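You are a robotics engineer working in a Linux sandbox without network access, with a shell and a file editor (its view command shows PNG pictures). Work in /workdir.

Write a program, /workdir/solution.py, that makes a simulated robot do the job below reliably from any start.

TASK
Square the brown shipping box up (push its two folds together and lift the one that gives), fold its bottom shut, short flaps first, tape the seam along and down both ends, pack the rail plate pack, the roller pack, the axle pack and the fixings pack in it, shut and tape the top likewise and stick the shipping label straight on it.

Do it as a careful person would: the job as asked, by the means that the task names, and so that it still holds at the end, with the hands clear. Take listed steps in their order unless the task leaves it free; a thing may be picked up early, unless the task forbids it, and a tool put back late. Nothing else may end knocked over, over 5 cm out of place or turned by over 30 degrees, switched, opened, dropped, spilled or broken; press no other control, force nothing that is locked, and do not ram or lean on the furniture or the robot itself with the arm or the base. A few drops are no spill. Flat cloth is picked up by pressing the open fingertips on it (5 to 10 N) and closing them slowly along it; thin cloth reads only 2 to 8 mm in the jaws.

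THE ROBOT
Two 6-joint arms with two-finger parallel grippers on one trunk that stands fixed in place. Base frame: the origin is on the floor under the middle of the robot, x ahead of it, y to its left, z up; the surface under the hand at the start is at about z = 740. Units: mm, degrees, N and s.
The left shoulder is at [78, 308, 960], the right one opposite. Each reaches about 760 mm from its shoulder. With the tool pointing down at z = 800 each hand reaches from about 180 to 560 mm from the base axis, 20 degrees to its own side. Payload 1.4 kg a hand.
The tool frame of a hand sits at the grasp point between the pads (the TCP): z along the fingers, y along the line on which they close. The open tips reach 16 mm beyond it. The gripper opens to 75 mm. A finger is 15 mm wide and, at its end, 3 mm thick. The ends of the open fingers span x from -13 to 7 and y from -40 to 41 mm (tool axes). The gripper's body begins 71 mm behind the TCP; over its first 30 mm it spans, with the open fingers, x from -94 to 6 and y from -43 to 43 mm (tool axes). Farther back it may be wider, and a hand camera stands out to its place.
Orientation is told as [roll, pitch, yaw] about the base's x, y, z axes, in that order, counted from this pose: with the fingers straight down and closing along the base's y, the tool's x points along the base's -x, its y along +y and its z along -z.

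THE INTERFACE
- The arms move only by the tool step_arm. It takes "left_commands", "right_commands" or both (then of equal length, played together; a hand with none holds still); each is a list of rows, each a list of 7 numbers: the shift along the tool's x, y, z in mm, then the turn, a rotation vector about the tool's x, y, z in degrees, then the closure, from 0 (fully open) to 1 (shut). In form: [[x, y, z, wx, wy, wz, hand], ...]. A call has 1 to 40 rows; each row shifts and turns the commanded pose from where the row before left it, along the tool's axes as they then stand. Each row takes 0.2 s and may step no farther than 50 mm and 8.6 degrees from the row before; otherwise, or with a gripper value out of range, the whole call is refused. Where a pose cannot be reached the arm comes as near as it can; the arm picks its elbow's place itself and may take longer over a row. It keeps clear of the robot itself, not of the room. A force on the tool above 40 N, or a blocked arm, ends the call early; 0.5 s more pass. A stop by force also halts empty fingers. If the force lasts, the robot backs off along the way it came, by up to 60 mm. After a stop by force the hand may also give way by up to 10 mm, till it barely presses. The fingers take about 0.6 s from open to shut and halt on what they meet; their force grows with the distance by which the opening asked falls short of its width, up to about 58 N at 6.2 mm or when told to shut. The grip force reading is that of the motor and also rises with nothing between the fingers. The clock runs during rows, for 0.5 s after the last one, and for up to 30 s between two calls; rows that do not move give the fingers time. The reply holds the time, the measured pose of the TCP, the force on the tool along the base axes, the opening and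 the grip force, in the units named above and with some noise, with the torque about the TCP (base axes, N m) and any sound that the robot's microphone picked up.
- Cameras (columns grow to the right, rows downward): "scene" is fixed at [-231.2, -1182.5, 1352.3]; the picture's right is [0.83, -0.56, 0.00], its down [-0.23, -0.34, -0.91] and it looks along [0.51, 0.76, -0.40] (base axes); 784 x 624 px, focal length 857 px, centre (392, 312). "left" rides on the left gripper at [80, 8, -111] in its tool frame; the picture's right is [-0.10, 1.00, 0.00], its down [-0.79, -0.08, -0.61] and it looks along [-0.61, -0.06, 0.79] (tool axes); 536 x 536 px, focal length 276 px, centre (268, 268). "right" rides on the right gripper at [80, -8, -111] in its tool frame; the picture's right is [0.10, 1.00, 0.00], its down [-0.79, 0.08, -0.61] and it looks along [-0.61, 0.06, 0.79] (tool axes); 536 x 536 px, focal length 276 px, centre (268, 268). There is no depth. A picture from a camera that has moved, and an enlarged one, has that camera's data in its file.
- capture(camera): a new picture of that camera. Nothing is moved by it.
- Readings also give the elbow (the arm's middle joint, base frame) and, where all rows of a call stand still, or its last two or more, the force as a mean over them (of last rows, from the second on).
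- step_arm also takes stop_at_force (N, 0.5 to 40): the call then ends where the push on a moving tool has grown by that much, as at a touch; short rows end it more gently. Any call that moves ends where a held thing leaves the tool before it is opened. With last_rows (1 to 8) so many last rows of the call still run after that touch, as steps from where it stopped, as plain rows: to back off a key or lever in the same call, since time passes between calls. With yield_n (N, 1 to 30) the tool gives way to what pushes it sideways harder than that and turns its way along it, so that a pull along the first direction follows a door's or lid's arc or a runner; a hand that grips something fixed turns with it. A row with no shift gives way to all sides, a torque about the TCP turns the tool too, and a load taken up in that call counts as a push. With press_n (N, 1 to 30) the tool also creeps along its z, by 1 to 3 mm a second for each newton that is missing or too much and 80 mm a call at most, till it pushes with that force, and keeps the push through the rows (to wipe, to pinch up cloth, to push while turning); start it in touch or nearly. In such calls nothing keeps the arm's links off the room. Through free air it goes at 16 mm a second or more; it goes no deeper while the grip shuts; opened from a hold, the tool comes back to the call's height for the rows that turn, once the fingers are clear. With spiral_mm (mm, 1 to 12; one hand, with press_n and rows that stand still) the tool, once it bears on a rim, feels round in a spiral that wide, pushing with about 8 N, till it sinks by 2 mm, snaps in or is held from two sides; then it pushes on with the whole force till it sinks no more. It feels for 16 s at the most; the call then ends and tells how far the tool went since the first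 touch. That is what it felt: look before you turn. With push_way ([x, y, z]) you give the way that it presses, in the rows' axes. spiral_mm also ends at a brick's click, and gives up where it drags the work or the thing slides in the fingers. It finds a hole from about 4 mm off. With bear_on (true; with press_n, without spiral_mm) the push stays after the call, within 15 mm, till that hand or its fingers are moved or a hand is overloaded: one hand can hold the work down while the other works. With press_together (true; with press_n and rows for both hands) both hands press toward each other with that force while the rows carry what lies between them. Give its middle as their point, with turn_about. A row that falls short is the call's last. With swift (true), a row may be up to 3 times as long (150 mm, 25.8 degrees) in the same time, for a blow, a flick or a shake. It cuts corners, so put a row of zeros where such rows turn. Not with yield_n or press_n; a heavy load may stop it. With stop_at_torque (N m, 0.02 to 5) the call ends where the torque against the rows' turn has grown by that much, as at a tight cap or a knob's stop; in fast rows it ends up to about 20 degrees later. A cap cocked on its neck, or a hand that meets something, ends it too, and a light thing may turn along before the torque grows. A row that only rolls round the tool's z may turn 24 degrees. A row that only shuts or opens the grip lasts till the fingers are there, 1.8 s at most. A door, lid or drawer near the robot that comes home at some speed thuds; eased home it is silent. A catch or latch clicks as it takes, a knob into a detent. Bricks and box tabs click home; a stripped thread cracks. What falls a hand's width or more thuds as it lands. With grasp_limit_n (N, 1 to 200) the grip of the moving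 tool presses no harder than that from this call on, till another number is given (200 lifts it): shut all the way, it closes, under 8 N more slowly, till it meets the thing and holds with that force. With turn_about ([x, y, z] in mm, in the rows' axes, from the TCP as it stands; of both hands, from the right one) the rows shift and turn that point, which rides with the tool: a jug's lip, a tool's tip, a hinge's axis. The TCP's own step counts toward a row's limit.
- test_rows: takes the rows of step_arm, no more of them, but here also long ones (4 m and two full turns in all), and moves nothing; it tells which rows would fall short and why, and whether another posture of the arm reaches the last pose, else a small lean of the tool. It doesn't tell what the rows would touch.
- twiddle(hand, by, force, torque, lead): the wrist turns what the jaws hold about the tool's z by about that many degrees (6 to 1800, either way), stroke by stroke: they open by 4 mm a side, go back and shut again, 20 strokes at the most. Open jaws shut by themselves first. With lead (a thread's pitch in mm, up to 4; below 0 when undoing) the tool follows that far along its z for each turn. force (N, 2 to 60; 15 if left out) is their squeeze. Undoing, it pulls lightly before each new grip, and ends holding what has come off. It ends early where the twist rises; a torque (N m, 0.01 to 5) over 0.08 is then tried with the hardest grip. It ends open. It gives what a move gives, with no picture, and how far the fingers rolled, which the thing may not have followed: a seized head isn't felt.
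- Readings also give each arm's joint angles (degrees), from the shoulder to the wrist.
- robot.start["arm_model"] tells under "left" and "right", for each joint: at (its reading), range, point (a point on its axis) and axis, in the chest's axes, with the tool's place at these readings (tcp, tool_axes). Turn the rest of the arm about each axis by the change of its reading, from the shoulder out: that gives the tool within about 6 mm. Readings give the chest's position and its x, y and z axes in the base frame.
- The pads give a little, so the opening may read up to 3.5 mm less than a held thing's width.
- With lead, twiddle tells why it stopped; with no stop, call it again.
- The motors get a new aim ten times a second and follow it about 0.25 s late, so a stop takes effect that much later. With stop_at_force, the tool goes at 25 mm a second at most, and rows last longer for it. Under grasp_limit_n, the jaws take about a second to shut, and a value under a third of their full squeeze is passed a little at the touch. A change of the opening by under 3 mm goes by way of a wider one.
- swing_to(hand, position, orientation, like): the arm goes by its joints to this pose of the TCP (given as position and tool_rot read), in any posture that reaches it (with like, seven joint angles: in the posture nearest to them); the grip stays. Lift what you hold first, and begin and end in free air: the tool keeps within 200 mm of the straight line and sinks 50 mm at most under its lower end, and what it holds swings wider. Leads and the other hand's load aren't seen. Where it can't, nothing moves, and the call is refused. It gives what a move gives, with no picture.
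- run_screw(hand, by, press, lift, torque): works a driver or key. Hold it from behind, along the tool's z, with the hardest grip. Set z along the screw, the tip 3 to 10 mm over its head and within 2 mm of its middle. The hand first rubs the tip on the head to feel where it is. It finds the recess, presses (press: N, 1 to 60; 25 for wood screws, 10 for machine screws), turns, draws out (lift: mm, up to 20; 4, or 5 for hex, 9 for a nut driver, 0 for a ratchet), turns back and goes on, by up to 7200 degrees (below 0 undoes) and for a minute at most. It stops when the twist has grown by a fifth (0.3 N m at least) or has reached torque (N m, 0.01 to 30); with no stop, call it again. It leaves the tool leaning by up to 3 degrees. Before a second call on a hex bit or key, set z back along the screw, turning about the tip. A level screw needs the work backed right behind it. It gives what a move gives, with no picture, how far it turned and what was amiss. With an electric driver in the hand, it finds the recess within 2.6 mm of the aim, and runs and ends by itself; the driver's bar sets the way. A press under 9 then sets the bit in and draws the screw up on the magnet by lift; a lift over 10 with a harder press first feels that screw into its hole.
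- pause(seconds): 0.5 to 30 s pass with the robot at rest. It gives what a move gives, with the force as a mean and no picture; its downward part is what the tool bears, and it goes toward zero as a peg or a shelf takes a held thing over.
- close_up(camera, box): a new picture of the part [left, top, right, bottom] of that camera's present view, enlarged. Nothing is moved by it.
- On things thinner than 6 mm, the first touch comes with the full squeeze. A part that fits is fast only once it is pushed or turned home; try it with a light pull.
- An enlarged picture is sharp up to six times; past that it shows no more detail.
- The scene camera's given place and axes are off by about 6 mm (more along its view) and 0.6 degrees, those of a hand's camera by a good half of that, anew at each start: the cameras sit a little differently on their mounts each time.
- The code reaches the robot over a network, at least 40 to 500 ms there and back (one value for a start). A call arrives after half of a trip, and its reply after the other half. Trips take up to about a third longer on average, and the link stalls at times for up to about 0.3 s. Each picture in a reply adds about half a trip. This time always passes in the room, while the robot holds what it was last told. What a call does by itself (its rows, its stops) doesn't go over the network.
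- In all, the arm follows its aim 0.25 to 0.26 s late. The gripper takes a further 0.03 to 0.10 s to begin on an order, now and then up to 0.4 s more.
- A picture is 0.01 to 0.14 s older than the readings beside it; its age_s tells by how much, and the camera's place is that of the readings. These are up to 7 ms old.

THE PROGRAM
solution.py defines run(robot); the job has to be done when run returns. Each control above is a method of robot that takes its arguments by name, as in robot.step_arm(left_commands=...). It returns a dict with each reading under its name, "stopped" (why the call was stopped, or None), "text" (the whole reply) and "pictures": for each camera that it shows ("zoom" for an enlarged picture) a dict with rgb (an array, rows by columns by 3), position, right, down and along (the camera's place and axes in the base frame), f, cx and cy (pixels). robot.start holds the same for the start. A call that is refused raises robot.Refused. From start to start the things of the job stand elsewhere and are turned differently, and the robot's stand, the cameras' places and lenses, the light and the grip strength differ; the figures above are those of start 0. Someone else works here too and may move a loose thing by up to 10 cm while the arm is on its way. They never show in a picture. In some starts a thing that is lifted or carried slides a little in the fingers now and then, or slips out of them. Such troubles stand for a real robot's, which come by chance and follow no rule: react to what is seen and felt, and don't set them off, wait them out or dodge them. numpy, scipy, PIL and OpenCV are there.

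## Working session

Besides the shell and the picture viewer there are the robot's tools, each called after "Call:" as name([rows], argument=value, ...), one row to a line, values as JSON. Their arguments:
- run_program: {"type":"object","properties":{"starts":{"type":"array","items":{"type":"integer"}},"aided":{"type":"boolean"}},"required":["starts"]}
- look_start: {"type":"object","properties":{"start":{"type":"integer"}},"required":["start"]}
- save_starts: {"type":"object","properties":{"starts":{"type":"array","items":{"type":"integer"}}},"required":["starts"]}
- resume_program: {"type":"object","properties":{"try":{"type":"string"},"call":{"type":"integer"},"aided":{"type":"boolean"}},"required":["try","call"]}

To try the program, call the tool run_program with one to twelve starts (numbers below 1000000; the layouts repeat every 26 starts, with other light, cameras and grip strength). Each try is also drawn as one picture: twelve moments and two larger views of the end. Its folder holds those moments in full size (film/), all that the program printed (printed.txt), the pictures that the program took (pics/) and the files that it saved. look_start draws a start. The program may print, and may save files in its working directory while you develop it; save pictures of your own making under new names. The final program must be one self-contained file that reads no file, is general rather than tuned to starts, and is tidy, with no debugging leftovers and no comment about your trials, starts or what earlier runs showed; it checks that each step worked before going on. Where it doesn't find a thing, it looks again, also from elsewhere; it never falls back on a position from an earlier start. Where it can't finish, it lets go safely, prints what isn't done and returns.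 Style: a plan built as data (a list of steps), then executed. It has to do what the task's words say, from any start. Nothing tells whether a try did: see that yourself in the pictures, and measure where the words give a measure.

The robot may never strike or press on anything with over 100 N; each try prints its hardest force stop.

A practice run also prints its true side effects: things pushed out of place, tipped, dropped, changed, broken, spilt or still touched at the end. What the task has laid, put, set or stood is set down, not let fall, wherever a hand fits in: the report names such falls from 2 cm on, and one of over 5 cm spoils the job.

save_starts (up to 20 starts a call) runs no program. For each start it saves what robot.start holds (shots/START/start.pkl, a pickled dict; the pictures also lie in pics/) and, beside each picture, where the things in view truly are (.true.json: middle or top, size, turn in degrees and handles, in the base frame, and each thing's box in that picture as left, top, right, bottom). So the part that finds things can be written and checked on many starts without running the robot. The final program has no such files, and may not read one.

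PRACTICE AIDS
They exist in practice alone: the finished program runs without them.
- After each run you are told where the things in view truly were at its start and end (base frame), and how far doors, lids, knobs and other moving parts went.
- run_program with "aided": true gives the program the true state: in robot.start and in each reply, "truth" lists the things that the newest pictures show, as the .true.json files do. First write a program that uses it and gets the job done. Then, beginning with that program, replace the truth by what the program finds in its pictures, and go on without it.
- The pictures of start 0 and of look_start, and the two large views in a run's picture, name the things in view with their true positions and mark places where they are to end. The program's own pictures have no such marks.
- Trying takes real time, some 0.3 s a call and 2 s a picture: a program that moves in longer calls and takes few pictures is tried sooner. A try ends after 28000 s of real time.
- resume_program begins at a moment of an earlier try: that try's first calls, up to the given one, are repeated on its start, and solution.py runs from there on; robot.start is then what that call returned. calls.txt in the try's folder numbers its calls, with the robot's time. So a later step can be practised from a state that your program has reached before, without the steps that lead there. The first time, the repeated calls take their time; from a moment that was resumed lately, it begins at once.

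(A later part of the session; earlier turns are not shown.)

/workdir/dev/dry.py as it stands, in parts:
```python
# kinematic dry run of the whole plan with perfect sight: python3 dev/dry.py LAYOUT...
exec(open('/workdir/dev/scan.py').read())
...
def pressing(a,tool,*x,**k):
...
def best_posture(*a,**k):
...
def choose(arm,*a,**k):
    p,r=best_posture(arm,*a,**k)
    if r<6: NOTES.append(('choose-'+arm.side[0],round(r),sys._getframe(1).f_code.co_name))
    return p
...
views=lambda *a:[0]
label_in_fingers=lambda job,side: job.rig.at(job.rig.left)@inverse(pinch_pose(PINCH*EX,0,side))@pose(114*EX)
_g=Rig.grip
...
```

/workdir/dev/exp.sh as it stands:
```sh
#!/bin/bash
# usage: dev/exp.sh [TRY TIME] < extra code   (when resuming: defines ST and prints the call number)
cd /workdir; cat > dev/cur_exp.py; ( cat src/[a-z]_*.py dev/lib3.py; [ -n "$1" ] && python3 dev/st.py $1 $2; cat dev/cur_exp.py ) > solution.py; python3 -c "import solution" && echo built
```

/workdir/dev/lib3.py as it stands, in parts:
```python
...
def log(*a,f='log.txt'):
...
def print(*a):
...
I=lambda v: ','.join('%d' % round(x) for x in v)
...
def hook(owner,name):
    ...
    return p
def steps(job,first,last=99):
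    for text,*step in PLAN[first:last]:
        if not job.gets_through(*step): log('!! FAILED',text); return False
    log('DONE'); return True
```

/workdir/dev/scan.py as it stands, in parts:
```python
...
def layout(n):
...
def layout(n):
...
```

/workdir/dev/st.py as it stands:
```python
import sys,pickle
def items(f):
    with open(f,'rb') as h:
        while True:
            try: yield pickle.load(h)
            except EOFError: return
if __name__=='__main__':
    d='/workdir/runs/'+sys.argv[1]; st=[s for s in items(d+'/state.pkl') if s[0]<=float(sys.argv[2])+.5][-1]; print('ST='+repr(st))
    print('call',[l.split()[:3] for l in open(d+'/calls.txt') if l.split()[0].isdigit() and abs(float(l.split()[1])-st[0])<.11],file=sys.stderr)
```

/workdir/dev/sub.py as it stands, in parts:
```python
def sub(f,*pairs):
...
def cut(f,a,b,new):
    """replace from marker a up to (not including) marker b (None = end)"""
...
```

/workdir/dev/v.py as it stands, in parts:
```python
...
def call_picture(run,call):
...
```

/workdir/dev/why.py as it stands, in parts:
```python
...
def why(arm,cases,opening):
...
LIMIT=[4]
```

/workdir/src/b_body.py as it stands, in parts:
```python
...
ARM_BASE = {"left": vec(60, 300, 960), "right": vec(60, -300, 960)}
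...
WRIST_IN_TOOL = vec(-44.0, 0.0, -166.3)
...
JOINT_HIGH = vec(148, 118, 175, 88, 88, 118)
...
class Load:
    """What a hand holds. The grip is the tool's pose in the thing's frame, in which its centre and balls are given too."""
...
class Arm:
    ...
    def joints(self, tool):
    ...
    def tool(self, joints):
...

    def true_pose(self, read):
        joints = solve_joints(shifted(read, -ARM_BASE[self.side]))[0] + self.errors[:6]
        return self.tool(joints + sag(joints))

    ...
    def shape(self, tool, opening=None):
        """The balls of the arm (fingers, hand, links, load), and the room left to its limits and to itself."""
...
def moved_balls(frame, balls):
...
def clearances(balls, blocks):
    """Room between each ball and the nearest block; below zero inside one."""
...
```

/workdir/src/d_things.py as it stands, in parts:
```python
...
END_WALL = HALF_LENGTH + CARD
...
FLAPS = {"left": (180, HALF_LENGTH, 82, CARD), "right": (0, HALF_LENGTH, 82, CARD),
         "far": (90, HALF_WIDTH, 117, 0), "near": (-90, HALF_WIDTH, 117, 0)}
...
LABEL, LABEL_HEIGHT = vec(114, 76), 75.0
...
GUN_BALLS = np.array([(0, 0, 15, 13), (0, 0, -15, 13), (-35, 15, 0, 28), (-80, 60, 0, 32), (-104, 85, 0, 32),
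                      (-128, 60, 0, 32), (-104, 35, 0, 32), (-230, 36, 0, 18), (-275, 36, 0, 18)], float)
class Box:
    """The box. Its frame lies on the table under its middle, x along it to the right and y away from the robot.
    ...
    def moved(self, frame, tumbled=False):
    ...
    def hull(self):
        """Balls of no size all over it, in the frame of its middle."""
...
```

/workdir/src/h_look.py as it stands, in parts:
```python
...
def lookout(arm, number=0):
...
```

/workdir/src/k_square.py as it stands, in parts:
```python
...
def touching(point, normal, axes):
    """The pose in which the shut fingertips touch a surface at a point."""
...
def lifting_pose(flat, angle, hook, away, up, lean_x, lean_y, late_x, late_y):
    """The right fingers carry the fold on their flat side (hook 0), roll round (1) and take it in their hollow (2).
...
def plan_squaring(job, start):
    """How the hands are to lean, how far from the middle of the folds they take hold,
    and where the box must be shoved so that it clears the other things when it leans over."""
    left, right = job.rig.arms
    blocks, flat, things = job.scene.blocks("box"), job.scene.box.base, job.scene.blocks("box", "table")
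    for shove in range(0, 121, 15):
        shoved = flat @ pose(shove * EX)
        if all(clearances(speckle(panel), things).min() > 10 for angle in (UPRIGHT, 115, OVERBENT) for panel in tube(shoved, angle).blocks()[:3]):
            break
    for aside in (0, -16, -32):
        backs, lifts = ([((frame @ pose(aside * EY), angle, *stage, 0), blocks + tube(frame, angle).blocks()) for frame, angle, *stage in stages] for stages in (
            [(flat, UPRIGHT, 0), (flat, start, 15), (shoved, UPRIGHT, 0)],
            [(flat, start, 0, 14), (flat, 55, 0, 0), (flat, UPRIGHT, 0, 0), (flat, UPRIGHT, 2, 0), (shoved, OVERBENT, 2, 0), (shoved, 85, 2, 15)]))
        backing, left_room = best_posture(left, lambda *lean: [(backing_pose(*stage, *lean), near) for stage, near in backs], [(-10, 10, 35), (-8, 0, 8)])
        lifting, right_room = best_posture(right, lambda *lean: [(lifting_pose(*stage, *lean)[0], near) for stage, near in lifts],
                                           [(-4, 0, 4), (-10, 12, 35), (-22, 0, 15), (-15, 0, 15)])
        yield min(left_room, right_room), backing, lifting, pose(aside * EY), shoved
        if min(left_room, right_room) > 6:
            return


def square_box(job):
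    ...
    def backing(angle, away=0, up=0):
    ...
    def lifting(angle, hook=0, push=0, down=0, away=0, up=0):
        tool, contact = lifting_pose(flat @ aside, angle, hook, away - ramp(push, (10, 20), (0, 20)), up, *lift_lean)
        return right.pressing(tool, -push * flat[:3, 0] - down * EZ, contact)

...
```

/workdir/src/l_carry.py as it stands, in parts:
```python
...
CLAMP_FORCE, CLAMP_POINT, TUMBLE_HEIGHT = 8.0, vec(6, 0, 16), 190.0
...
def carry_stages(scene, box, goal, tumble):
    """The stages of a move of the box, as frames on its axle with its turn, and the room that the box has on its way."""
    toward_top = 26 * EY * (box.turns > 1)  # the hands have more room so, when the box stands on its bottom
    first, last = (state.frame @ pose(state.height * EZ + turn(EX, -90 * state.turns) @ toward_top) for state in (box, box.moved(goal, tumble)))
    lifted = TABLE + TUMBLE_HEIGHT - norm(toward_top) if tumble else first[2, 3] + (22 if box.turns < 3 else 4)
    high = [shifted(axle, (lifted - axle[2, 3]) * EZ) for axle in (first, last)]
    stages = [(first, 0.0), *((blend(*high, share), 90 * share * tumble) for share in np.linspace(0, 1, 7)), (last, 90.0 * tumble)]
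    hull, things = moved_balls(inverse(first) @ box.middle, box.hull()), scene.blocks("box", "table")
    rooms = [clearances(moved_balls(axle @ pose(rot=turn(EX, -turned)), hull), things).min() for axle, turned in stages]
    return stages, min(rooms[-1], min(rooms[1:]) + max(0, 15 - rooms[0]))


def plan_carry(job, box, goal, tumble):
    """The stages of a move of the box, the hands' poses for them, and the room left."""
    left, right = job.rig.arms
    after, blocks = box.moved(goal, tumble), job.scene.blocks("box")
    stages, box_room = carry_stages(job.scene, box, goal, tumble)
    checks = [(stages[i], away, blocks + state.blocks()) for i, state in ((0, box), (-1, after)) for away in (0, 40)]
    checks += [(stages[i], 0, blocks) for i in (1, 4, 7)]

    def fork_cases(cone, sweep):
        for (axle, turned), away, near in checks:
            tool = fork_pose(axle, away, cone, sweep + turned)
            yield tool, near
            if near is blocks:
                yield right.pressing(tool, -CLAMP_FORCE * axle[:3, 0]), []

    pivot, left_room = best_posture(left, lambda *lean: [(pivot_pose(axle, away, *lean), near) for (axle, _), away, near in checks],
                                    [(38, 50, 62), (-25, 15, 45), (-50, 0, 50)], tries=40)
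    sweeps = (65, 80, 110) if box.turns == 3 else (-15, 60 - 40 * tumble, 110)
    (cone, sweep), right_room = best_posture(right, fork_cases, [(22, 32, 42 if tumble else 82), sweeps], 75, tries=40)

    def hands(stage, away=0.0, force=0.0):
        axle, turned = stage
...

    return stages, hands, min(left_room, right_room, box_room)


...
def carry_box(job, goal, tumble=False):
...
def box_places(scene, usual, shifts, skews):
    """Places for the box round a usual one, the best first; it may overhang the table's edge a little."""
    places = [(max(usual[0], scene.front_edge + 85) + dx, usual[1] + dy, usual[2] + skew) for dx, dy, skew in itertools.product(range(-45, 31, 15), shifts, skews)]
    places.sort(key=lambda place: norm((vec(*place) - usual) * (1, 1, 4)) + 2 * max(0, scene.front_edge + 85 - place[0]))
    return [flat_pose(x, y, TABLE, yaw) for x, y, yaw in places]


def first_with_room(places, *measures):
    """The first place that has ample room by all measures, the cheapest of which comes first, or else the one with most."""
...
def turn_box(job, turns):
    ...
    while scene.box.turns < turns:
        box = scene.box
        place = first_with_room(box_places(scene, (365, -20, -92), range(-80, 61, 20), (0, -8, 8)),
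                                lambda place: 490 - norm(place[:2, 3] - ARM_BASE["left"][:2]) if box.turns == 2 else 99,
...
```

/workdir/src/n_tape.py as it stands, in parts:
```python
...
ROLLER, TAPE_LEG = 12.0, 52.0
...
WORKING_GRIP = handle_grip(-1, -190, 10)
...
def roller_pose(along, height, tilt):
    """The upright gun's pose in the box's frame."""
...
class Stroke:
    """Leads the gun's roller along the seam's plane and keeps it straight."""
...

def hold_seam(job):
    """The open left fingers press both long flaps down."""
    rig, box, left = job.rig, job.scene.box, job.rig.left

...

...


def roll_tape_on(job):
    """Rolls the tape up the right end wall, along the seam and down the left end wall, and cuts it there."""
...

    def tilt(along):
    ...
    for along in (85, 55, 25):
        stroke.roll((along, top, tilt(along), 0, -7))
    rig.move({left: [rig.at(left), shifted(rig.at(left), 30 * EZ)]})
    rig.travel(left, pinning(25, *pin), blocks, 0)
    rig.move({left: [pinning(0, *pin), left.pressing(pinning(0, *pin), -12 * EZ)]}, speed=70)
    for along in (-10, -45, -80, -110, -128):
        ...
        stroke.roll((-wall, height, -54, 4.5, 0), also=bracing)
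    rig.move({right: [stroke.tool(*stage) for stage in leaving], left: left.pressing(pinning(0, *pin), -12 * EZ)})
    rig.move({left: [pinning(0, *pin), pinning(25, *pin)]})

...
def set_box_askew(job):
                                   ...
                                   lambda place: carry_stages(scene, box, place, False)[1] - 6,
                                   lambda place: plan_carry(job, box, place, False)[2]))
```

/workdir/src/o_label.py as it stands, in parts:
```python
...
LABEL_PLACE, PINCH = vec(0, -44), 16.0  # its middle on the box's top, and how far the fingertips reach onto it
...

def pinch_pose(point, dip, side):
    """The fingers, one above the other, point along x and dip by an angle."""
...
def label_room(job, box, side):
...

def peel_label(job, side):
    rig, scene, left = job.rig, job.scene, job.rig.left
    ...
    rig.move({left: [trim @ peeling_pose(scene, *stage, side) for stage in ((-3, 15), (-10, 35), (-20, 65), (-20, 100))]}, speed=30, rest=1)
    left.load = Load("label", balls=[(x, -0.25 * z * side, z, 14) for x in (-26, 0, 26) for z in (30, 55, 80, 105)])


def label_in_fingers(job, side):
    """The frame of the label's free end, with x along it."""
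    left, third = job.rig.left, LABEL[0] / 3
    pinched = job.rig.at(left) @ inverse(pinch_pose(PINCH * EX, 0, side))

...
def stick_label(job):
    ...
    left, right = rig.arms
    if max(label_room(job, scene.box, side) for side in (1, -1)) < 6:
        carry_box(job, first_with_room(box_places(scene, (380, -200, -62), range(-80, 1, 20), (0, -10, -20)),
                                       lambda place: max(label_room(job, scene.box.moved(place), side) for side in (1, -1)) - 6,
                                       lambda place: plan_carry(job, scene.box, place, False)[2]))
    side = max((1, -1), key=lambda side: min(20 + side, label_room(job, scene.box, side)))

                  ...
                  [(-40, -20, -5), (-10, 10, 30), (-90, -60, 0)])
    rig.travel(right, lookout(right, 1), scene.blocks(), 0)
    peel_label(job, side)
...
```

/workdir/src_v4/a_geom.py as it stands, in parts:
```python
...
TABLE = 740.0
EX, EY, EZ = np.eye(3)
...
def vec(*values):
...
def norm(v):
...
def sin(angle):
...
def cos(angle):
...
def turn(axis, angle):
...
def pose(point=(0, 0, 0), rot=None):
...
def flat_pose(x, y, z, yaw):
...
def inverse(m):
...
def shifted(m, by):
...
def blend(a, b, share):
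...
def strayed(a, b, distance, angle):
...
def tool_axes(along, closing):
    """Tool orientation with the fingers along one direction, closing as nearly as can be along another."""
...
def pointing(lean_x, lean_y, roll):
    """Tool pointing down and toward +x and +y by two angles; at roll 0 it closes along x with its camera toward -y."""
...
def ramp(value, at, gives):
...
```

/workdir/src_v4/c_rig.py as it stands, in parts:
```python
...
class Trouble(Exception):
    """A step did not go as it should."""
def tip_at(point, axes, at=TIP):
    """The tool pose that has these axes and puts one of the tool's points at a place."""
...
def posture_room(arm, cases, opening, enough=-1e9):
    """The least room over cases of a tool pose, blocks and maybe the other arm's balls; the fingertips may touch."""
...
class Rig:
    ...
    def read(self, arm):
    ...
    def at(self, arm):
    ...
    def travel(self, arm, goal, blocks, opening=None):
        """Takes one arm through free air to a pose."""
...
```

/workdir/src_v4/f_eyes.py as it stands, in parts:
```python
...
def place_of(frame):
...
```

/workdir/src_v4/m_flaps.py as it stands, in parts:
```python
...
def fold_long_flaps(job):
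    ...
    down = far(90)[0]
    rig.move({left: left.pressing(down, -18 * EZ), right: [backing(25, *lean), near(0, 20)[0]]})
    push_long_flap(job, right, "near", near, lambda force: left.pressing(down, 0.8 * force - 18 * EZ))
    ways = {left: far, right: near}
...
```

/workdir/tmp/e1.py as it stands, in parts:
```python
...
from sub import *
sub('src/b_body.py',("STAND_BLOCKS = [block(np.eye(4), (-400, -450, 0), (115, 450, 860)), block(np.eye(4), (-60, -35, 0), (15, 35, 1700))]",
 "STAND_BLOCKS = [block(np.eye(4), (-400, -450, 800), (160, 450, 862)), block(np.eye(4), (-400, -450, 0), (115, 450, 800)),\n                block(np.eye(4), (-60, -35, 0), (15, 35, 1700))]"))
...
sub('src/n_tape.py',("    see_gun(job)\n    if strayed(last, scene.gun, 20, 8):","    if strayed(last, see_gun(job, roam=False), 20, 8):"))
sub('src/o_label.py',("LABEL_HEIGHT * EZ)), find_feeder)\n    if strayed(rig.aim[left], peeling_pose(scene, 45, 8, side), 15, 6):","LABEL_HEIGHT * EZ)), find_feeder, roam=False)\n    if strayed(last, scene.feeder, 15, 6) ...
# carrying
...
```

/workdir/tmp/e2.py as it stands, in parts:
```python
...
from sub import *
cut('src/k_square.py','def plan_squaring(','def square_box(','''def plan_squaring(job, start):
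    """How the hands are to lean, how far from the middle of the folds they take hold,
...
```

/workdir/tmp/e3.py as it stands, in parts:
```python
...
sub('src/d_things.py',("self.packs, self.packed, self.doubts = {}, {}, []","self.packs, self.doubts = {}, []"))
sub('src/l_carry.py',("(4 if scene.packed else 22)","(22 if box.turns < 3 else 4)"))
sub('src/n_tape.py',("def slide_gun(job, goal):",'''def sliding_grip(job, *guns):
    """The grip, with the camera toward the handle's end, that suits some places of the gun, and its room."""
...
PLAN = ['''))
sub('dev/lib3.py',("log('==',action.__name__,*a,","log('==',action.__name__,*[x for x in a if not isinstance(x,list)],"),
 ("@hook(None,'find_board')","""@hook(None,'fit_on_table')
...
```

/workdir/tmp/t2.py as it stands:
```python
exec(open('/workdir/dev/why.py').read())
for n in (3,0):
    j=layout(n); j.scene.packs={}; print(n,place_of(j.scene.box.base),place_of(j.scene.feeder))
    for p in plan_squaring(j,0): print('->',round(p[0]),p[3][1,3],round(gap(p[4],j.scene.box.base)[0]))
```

```bash
cd /workdir && cat > tmp/e4.py <<'E'
import sys; sys.path.insert(0,'dev')
from sub import *
sub('src/b_body.py',("    def true_pose(self, read):",'''    def unwound(self, tool):
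        """A pose, rolled back a little if it takes the last joint too near its limit."""
        roll = self.joints(tool)[5] - self.errors[5]
        back = np.sign(roll) * ramp(abs(roll) - JOINT_HIGH[5], (-8, 12), (0, -20))
        return tool @ pose(WRIST_IN_TOOL, turn(EZ, back)) @ pose(-WRIST_IN_TOOL)

    def true_pose(self, read):'''))
sub('src/k_square.py',("[(lifting_pose(*stage, *lean)[0], near) for","[(right.unwound(lifting_pose(*stage, *lean)[0]), near) for"),
 ("return right.pressing(tool, -push","return right.pressing(right.unwound(tool), -push"))
sub('src/m_flaps.py',("right: [backing(25, *lean), near(0, 20)[0]]})\n","right: backing(25, *lean)})\n    rig.travel(right, near(0, 20)[0], scene.blocks())\n"))
cut('src/o_label.py','def pinch_pose(','def peel_label(','''def pinch_pose(point, dip, manner):
    """The fingers, one above the other, point along x and dip by an angle; the manner tells which is on top and how they are swung aside."""
    side, swing = manner
    return tip_at(point, turn(EY, dip) @ turn(EZ, swing) @ tool_axes(EX, side * EZ))


def peeling_pose(scene, back, up, manner):
    return scene.feeder @ pinch_pose((PINCH - LABEL[0] / 2 - back, 0, LABEL_HEIGHT + up), 22, manner)


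def laying_pose(box, angle, up, manner):
    """The label's free end lies where it is to stick, and the pinched end is raised by an angle."""
    free = LABEL[0] - PINCH
    return box.frame @ pinch_pose((*LABEL_PLACE + (LABEL[0] / 2 - 5 - free * cos(angle), 0), box.top + free * sin(angle) + up), 37, manner)


def plan_pinch(job, box):
    """The room that the left hand has to bring the label onto the box, and the best manner of pinching it."""
    blocks = job.scene.blocks("box", "label") + box.blocks()

    def room(manner):
        stages = [peeling_pose(job.scene, *stage, manner) for stage in ((45, 8), (0, 0), (-20, 90))]
        stages += [laying_pose(box, *stage, manner) for stage in ((7, 0), (45, 50))]
        return min(20 + manner[0], posture_room(job.rig.left, [(tool, blocks) for tool in stages], 30)) - abs(manner[1]) / 5

    return max((room(manner), manner) for manner in itertools.product((1, -1), range(-30, 31, 10)))


''')
s=open('src/o_label.py').read()
i=s.index('def peel_label('); head,t=s[:i],s[i:]
t=t.replace("if max(label_room(job, scene.box, side) for side in (1, -1)) < 6:","if plan_pinch(job, scene.box)[0] < 4:")
t=t.replace("max(label_room(job, scene.box.moved(place), side) for side in (1, -1)) - 6","plan_pinch(job, scene.box.moved(place))[0]")
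t=t.replace("side = max((1, -1), key=lambda side: min(20 + side, label_room(job, scene.box, side)))","manner = plan_pinch(job, scene.box)[1]")
t=t.replace('Load("label", balls=[(x, -0.25 * z * side, z, 14) for x in (-26, 0, 26) for z in (30, 55, 80, 105)])','Load("label", pinch_pose(PINCH * EX, 0, manner), balls=[(x, y, -x / 4, 14) for x in (30, 55, 80, 105) for y in (-26, 0, 26)])')
t=t.replace("def label_in_fingers(job, side)","def label_in_fingers(job)").replace("label_in_fingers(job, side)","label_in_fingers(job)").replace("inverse(pinch_pose(PINCH * EX, 0, side))","inverse(left.load.grip)")
t=t.replace(", side)",", manner)")
open('src/o_label.py','w').write(head+t)
sub('dev/dry.py',("lambda job,side: job.rig.at(job.rig.left)@inverse(pinch_pose(PINCH*EX,0,side))","lambda job: job.rig.at(job.rig.left)@inverse(job.rig.left.load.grip)"),("if r<6: NOTES","if r<2: NOTES"))
E
python3 tmp/e4.py; grep -n "side" src/o_label.py | cut -c1-120; cat >> tmp/t2.py <<'E'
a=j.rig.right; T=a.tool(vec(0,30,80,60,-20,-125)); print(a.joints(a.unwound(T)))
for n in (2,3,5,6,7,8,9,13,16,22,1,0,4):
    j=layout(n); j.scene.packs={}; b=Box(flat_pose(max(380,j.scene.front_edge+85),-150,TABLE,-57),3,dict.fromkeys(FLAPS,90),dict.fromkeys(FLAPS,90)); print(n,plan_pinch(j,b))
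E
python3 tmp/t2.py
```

```text
8:    """The fingers, one above the other, point along x and dip by an angle; the manner tells which is on top and how t
9:    side, swing = manner
10:    return tip_at(point, turn(EY, dip) @ turn(EZ, swing) @ tool_axes(EX, side * EZ))
3 [ 354.9 -178.3  -63.4] [517.4  53.9  20.3]
-> 7 0.0 105
(made-up scene)
0 [ 432.8 -243.9  -62. ] [651.  13.   9.]
-> 7 0.0 0
[  -0.   30.   80.   60.  -20. -110.]
2 (np.float64(20.4857238148957), (1, 0))
3 (-7.328435685265333, (-1, -20))
5 (np.float64(19.517120170806685), (1, 0))
6 (17.0, (1, -20))
7 (19.0, (1, -10))
8 (np.float64(3.561932897158954), (-1, -10))
9 (np.float64(-19.21096919140409), (1, -10))
13 (np.float64(20.4857238148957), (1, 0))
16 (np.float64(20.4857238148957), (1, 0))
22 (np.float64(8.287886676235438), (1, -30))
(made-up scene)
1 (np.float64(-15.432508402383405), (-1, -30))
(made-up scene)
0 (np.float64(11.645070021169808), (1, -30))
(made-up scene)
4 (19.04314574148114, (1, 0))
```

```bash
cd /workdir && (timeout 550 python3 dev/dry.py 3 0 > tmp/d1.txt 2>&1 & timeout 550 python3 dev/dry.py 9 1 > tmp/d2.txt 2>&1; wait); cat tmp/d1.txt tmp/d2.txt | cut -c1-230; echo | dev/exp.sh; python3 -m pyflakes solution.py 2>&1 | head
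```

```text
  3 stand the box bottom up {} TROUBLE there is no room to move the box @['dry_step', 'turn_box', 'carry_box']
3 sim 98 cpu 9 (393, -254, -63) (403, -275, -63)
(made-up scene)
0 sim 791 cpu 39 (473, -319, -62) (434, -247, -62) (365, -20, -92) (380, -150, -57) (365, -20, -92) (380, -150, -57)
  9 stick the label on {} TROUBLE there is no free way for the left arm @['dry_step', 'stick_label', 'travel']
9 sim 760 cpu 44 (422, -286, -99) (423, -279, -99) (365, -20, -92) (380, -150, -57) (365, -20, -92) (380, -150, -57) (365, -280, -62)
(made-up scene)
1 sim 794 cpu 43 (458, -227, -66) (424, -152, -66) (365, -20, -92) (380, -150, -57) (365, -20, -92) (380, -150, -57) (335, -220, -62)
built
python3.13: No module named pyflakes
```

```bash
cd /workdir && cat > tmp/t3.py <<'E'
exec(open('/workdir/dev/why.py').read())
j=layout(3); j.scene.packs={}; b=j.scene.box=Box(flat_pose(403,-275,TABLE,-63)); LIMIT[0]=-99
scene=j.scene
place = first_with_room(box_places(scene, (365, -20, -92), range(-80, 61, 20), (0, -8, 8)),
                                lambda place: carry_stages(scene, b.moved(place), place, True)[1],
                                lambda place: plan_carry(j, b.moved(place), place, True)[2])
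LIMIT[0]=8
print(place_of(place),carry_stages(scene,b,place,False)[1],plan_carry(j,b,place,False)[2],plan_carry(j,b.moved(place),place,True)[2])
j=layout(9); j.scene.packs={}
for P in ((380,-150,-57),(365,-280,-62)):
  b=Box(flat_pose(*P[:2],TABLE,P[2]),3,dict.fromkeys(FLAPS,90),dict.fromkeys(FLAPS,90)); j.scene.box=b; r,m=plan_pinch(j,b); print(P,r,m)
  stages = [peeling_pose(j.scene, *stage, m) for stage in ((45, 8), (0, 0), (-20, 90))]+[laying_pose(b, *stage, m) for stage in ((7, 0), (45, 50))]
  why(j.rig.left,[(t,j.scene.blocks('label'),j.rig.right.shape(lookout(j.rig.right,1))[0]) for t in stages],30)
E
python3 tmp/t3.py
```

```text
[350. -40. -92.] -28.667555794748253 -28.667555794748253 13.176117236072926
(380, -150, -57) -19.21096919140409 (1, -10)
  case0 spare -3 q=[-54.  90.  16.  41.  63.  32.] ball24 -17 vs (array([ 453., -103.,  792.]), array([  2., 120.,  51.])) [137]
  case1 spare -2 q=[-49.  89.  21.  30.  60.  40.] ball19 -7 vs (array([ 416., -127.,  845.]), array([  2., 117.,  42.])) [169]
  case2 spare -8 q=[-47.  83.  14.  41.  59.  43.] ball39 48 vs (array([-120.,    0.,  831.]), array([280., 450.,  31.])) [115]
(365, -280, -62) 11.473762374478788 (1, -30)
  case4 spare 56 q=[-61.  40.  75.  13. -31.  90.] ball39 48 vs (array([-120.,    0.,  831.]), array([280., 450.,  31.])) [-34]
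```

```bash
cd /workdir && cat > tmp/e5.py <<'E'
import sys; sys.path.insert(0,'dev')
from sub import *
cut('src/l_carry.py','    lifted = TABLE','def plan_carry(','''    hull, things = moved_balls(inverse(first) @ box.middle, box.hull()), scene.blocks("box", "table")
    for lifted in [TABLE + TUMBLE_HEIGHT - norm(toward_top)] if tumble else first[2, 3] + vec(22 if box.turns < 3 else 4, 100):
        high = [shifted(axle, (lifted - axle[2, 3]) * EZ) for axle in (first, last)]
        stages = [(first, 0.0), *((blend(*high, share), 90 * share * tumble) for share in np.linspace(0, 1, 7)), (last, 90.0 * tumble)]
        rooms = [clearances(moved_balls(axle @ pose(rot=turn(EX, -turned)), hull), things).min() for axle, turned in stages]
        if min(rooms) > min(10, rooms[0] - 3, rooms[-1] - 3) or box.turns == 3:
            break
    return stages, min(rooms[-1], min(rooms[1:]) + max(0, 15 - rooms[0]))


''')
sub('src/o_label.py',("lookout(right, 1)","lookout(right)"))
E
python3 tmp/e5.py; (timeout 550 python3 dev/dry.py 3 > tmp/d1.txt 2>&1 & timeout 550 python3 dev/dry.py 9 > tmp/d2.txt 2>&1; wait); cat tmp/d1.txt tmp/d2.txt | cut -c1-230; echo | dev/exp.sh
```

```text
  3 stand the box bottom up {} TROUBLE there is no room to move the box @['dry_step', 'turn_box', 'carry_box']
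3 sim 98 cpu 10 (393, -254, -63) (403, -275, -63)
9 sim 811 cpu 45 (422, -286, -99) (423, -279, -99) (365, -20, -92) (380, -150, -57) (365, -20, -92) (380, -150, -57) (365, -280, -62)
built
```

```bash
cd /workdir && sed -i '/^j=layout(9)/,$d' tmp/t3.py && cat >> tmp/t3.py <<'E'
st,_=carry_stages(scene,b,place,False); hull=moved_balls(inverse(st[0][0])@b.middle,b.hull())
for ax,t in st: print(ax[:3,3],[round(clearances(moved_balls(ax,hull),[x]).min()) for x in scene.blocks('box','table')])
E
python3 tmp/t3.py
```

```text
[350. -40. -92.] -25.428571428571445 -25.428571428571445 13.176117236072926
[ 403.  -275.   828.5] [66, 111, 285, 97, 65, 102, 114, 148]
[ 403.  -275.   928.5] [66, 118, 285, 100, 110, 105, 122, 158]
[ 394.2 -235.8  928.5] [62, 114, 249, 70, 122, 73, 164, 203]
[ 385.3 -196.7  928.5] [59, 111, 221, 45, 135, 44, 206, 251]
[ 376.5 -157.5  928.5] [57, 110, 205, 32, 150, 25, 246, 301]
[ 367.7 -118.3  928.5] [57, 109, 202, 26, 165, 24, 284, 350]
[358.8 -79.2 928.5] [57, 110, 202, 25, 181, 24, 315, 388]
[350.  -40.  928.5] [50, 103, 199, 25, 193, 24, 344, 418]
[350.  -40.  828.5] [50, 95, 199, -17, 149, -25, 341, 414]
```

```bash
cd /workdir && cat > tmp/e6.py <<'E'
import sys; sys.path.insert(0,'dev')
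from sub import *
cut('src/l_carry.py','        box = scene.box\n        place = first',None,'''        box, places = scene.box, box_places(scene, (365, -20, -92), range(-140, 61, 20), (0, -8, 8))
        goal = first_with_room(places, lambda place: 490 - norm(place[:2, 3] - ARM_BASE["left"][:2]) if box.turns == 2 else 99,
                               lambda place: carry_stages(scene, box.moved(place), place, True)[1],
                               lambda place: plan_carry(job, box.moved(place), place, True)[2])
        if plan_carry(job, box, goal, True)[2] < 4:
            start = first_with_room(places, lambda place: carry_stages(scene, box, place, False)[1],
                                    lambda place: plan_carry(job, box.moved(place), goal, True)[2])
            if strayed(box.frame, start, 12, 5):
                carry_box(job, start)
        carry_box(job, goal, True)


''')
sub('src/l_carry.py',("itertools.product(range(-45, 31, 15), shifts, skews)]\n","itertools.product(range(-60, 31, 15), shifts, skews)]\n    places = [place for place in places if place[0] >= scene.front_edge + 40]\n"))
E
python3 tmp/e6.py; (timeout 550 python3 dev/dry.py 3 > tmp/d1.txt 2>&1 & timeout 550 python3 dev/dry.py 8 > tmp/d2.txt 2>&1; wait); cat tmp/d1.txt tmp/d2.txt | cut -c1-230; echo | dev/exp.sh
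```

```text
  3 tape the bottom {'choose-l@roll_tape_on': -9} 
3 sim 803 cpu 47 (393, -254, -63) (403, -275, -63) (350, -20, -92) (410, -150, -67) (335, -20, -92) (380, -150, -57) (380, -200, -62)
8 sim 802 cpu 50 (418, -325, -83) (412, -274, -83) (365, -20, -92) (380, -150, -57) (380, -40, -92) (380, -150, -57) (380, -200, -62)
built
```

```bash
cd /workdir && cat > tmp/e7.py <<'E'
import sys; sys.path.insert(0,'dev')
from sub import *
cut('src/n_tape.py','def roll_tape_on(','    hold_seam(job)\n','''def gun_tilt(along):
    return ramp(-along, (-130, -15, 125), (10, 5, -54))


def way_off(box):
    """The stages in which the roller leaves the left end wall, so that the tape parts on the blade."""
    wall, low = END_WALL + ROLLER, box.top - TAPE_LEG
    return [(-wall, low, -54), (-wall - 50, low, -40), (-wall - 50, box.top + ROLLER + 25, -40)]


def pinning_pose(box, height, along, across, *lean):
    return box.frame @ touching(vec(along, across, box.top + height), EZ, pointing(*lean))


def plan_pinning(job, box, tries):
    """Where and how the left hand can hold the box down beside the seam while the gun passes, and its room."""
    stages = [(along, box.top + ROLLER, gun_tilt(along)) for along in (25, -20, -70, -120)] + way_off(box)
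    guns = [box.frame @ roller_pose(*stage) for stage in stages]
    swept = np.vstack([balls for gun in guns for balls in (job.rig.right.shape(gun @ WORKING_GRIP, 20)[0], moved_balls(gun, GUN_BALLS))])
    blocks = job.scene.blocks("box", "gun") + box.blocks(far=90, near=90)
    return best_posture(job.rig.left, lambda *pin: [(pinning_pose(box, height, *pin), blocks, swept) for height in (0, 25)],
                        [(-90, -40, 40), (50, 68, 76), (0, 30, 50), (-48, -30, 0), (-120, -30, 120)], tries=tries)


def roll_tape_on(job):
    """Rolls the tape up the right end wall, along the seam and down the left end wall, and cuts it there."""
    rig, scene, box = job.rig, job.scene, job.scene.box
    left, right = rig.arms
    stroke, blocks = Stroke(job), scene.blocks("box", "gun") + box.blocks(far=90, near=90)
    wall, top, low = END_WALL + ROLLER, box.top + ROLLER, box.top - TAPE_LEG
    pin, room = plan_pinning(job, box, 200)
    if room < -12:
        raise Trouble("the left hand has no room to hold the box")

    def pinning(height):
        return pinning_pose(box, height, *pin)

''')
s=open('src/n_tape.py').read()
s=s.replace("pinning(25, *pin)","pinning(25)").replace("pinning(0, *pin)","pinning(0)").replace("top, tilt(along), 0","top, gun_tilt(along), 0").replace("for stage in leaving]","for stage in way_off(box)]")
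s=s.replace("""                                   lambda place: plan_carry(job, box, place, False)[2]))""","""                                   lambda place: plan_pinning(job, box.moved(place), 50)[1] + 12,
                                   lambda place: plan_carry(job, box, place, False)[2]))""")
open('src/n_tape.py','w').write(s)
sub('dev/lib3.py',("def steps(","""@hook(None,'plan_pinning')
def _h(old,job,box,tries):
    r=old(job,box,tries)
    if tries>100: log('  pin',round(r[1]),I(r[0]))
    return r
def steps("""))
E
python3 tmp/e7.py; cat > tmp/t4.py <<'E'
exec(open('/workdir/dev/scan.py').read())
j=layout(2); j.scene.packs={}
for P in ((380,-150,-57),(410,-150,-67),(455,-150,-57),(455,-120,-53),(380,-195,-62),(350,-150,-57)):
  for T in (1,3):
    b=Box(flat_pose(*P[:2],TABLE,P[2]),T,dict.fromkeys(FLAPS,90),dict.fromkeys(FLAPS,90*(T==3))); t=time.time(); r=[plan_pinning(j,b,n) for n in (50,200)]; print(P,T,[(x[0].round(),round(x[1])) for x in r],round(time.time()-t,1))
E
python3 tmp/t4.py & python3 dev/dry.py 3; wait
```

```text
(380, -150, -57) 1 [(array([-90.,  76.,  30., -42.,  17.]), 24), (array([-89.,  72.,  49., -43.,  16.]), 27)] 1.0
(380, -150, -57) 3 [(array([-79.,  72.,  25., -48.,  15.]), 28), (array([-86.,  73.,  49., -35., -87.]), 28)] 1.0
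(410, -150, -67) 1 [(array([-90.,  76.,  50., -37.,  17.]), -9), (array([-90.,  73.,  50., -41.,  38.]), -9)] 0.9
(410, -150, -67) 3 [(array([-90.,  75.,  43., -27.,  48.]), -5), (array([-90.,  70.,  40., -11., -78.]), 0)] 0.9
(455, -150, -57) 1 [(array([-90.,  76.,  50., -45.,  13.]), 23), (array([-90.,  76.,  50., -44.,  23.]), 24)] 0.9
(455, -150, -57) 3 [(array([-90.,  74.,  41., -48.,  10.]), 12), (array([-90.,  75.,  50., -30., -78.]), 13)] 0.9
(455, -120, -53) 1 [(array([-90.,  69.,  50., -48.,   4.]), 23), (array([-90.,  76.,  50., -43.,  21.]), 26)] 0.9
(455, -120, -53) 3 [(array([-75.,  76.,  29., -47.,  35.]), 15), (array([-90.,  76.,  50., -31., -89.]), 22)] 1.0
(380, -195, -62) 1 [(array([-81.,  76.,  49., -46.,  -1.]), 27), (array([-85.,  71.,  42., -41.,  20.]), 28)] 0.9
(380, -195, -62) 3 [(array([-74.,  73.,  30., -44.,  21.]), 18), (array([-90.,  75.,  50., -33., -87.]), 26)] 0.9
(350, -150, -57) 1 [(array([-66.,  73.,  31., -45.,  -8.]), 28), (array([-71.,  75.,  29., -42.,   1.]), 28)] 1.0
(350, -150, -57) 3 [(array([-53.,  70.,  29., -46.,  -3.]), 29), (array([-42.,  68.,  33., -47., -27.]), 29)] 1.0
3 sim 808 cpu 52 (393, -254, -63) (403, -275, -63) (350, -20, -92) (380, -150, -57) (335, -20, -92) (380, -150, -57) (380, -200, -62)
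```

```bash
cd /workdir && echo | dev/exp.sh
```

```text
built
```

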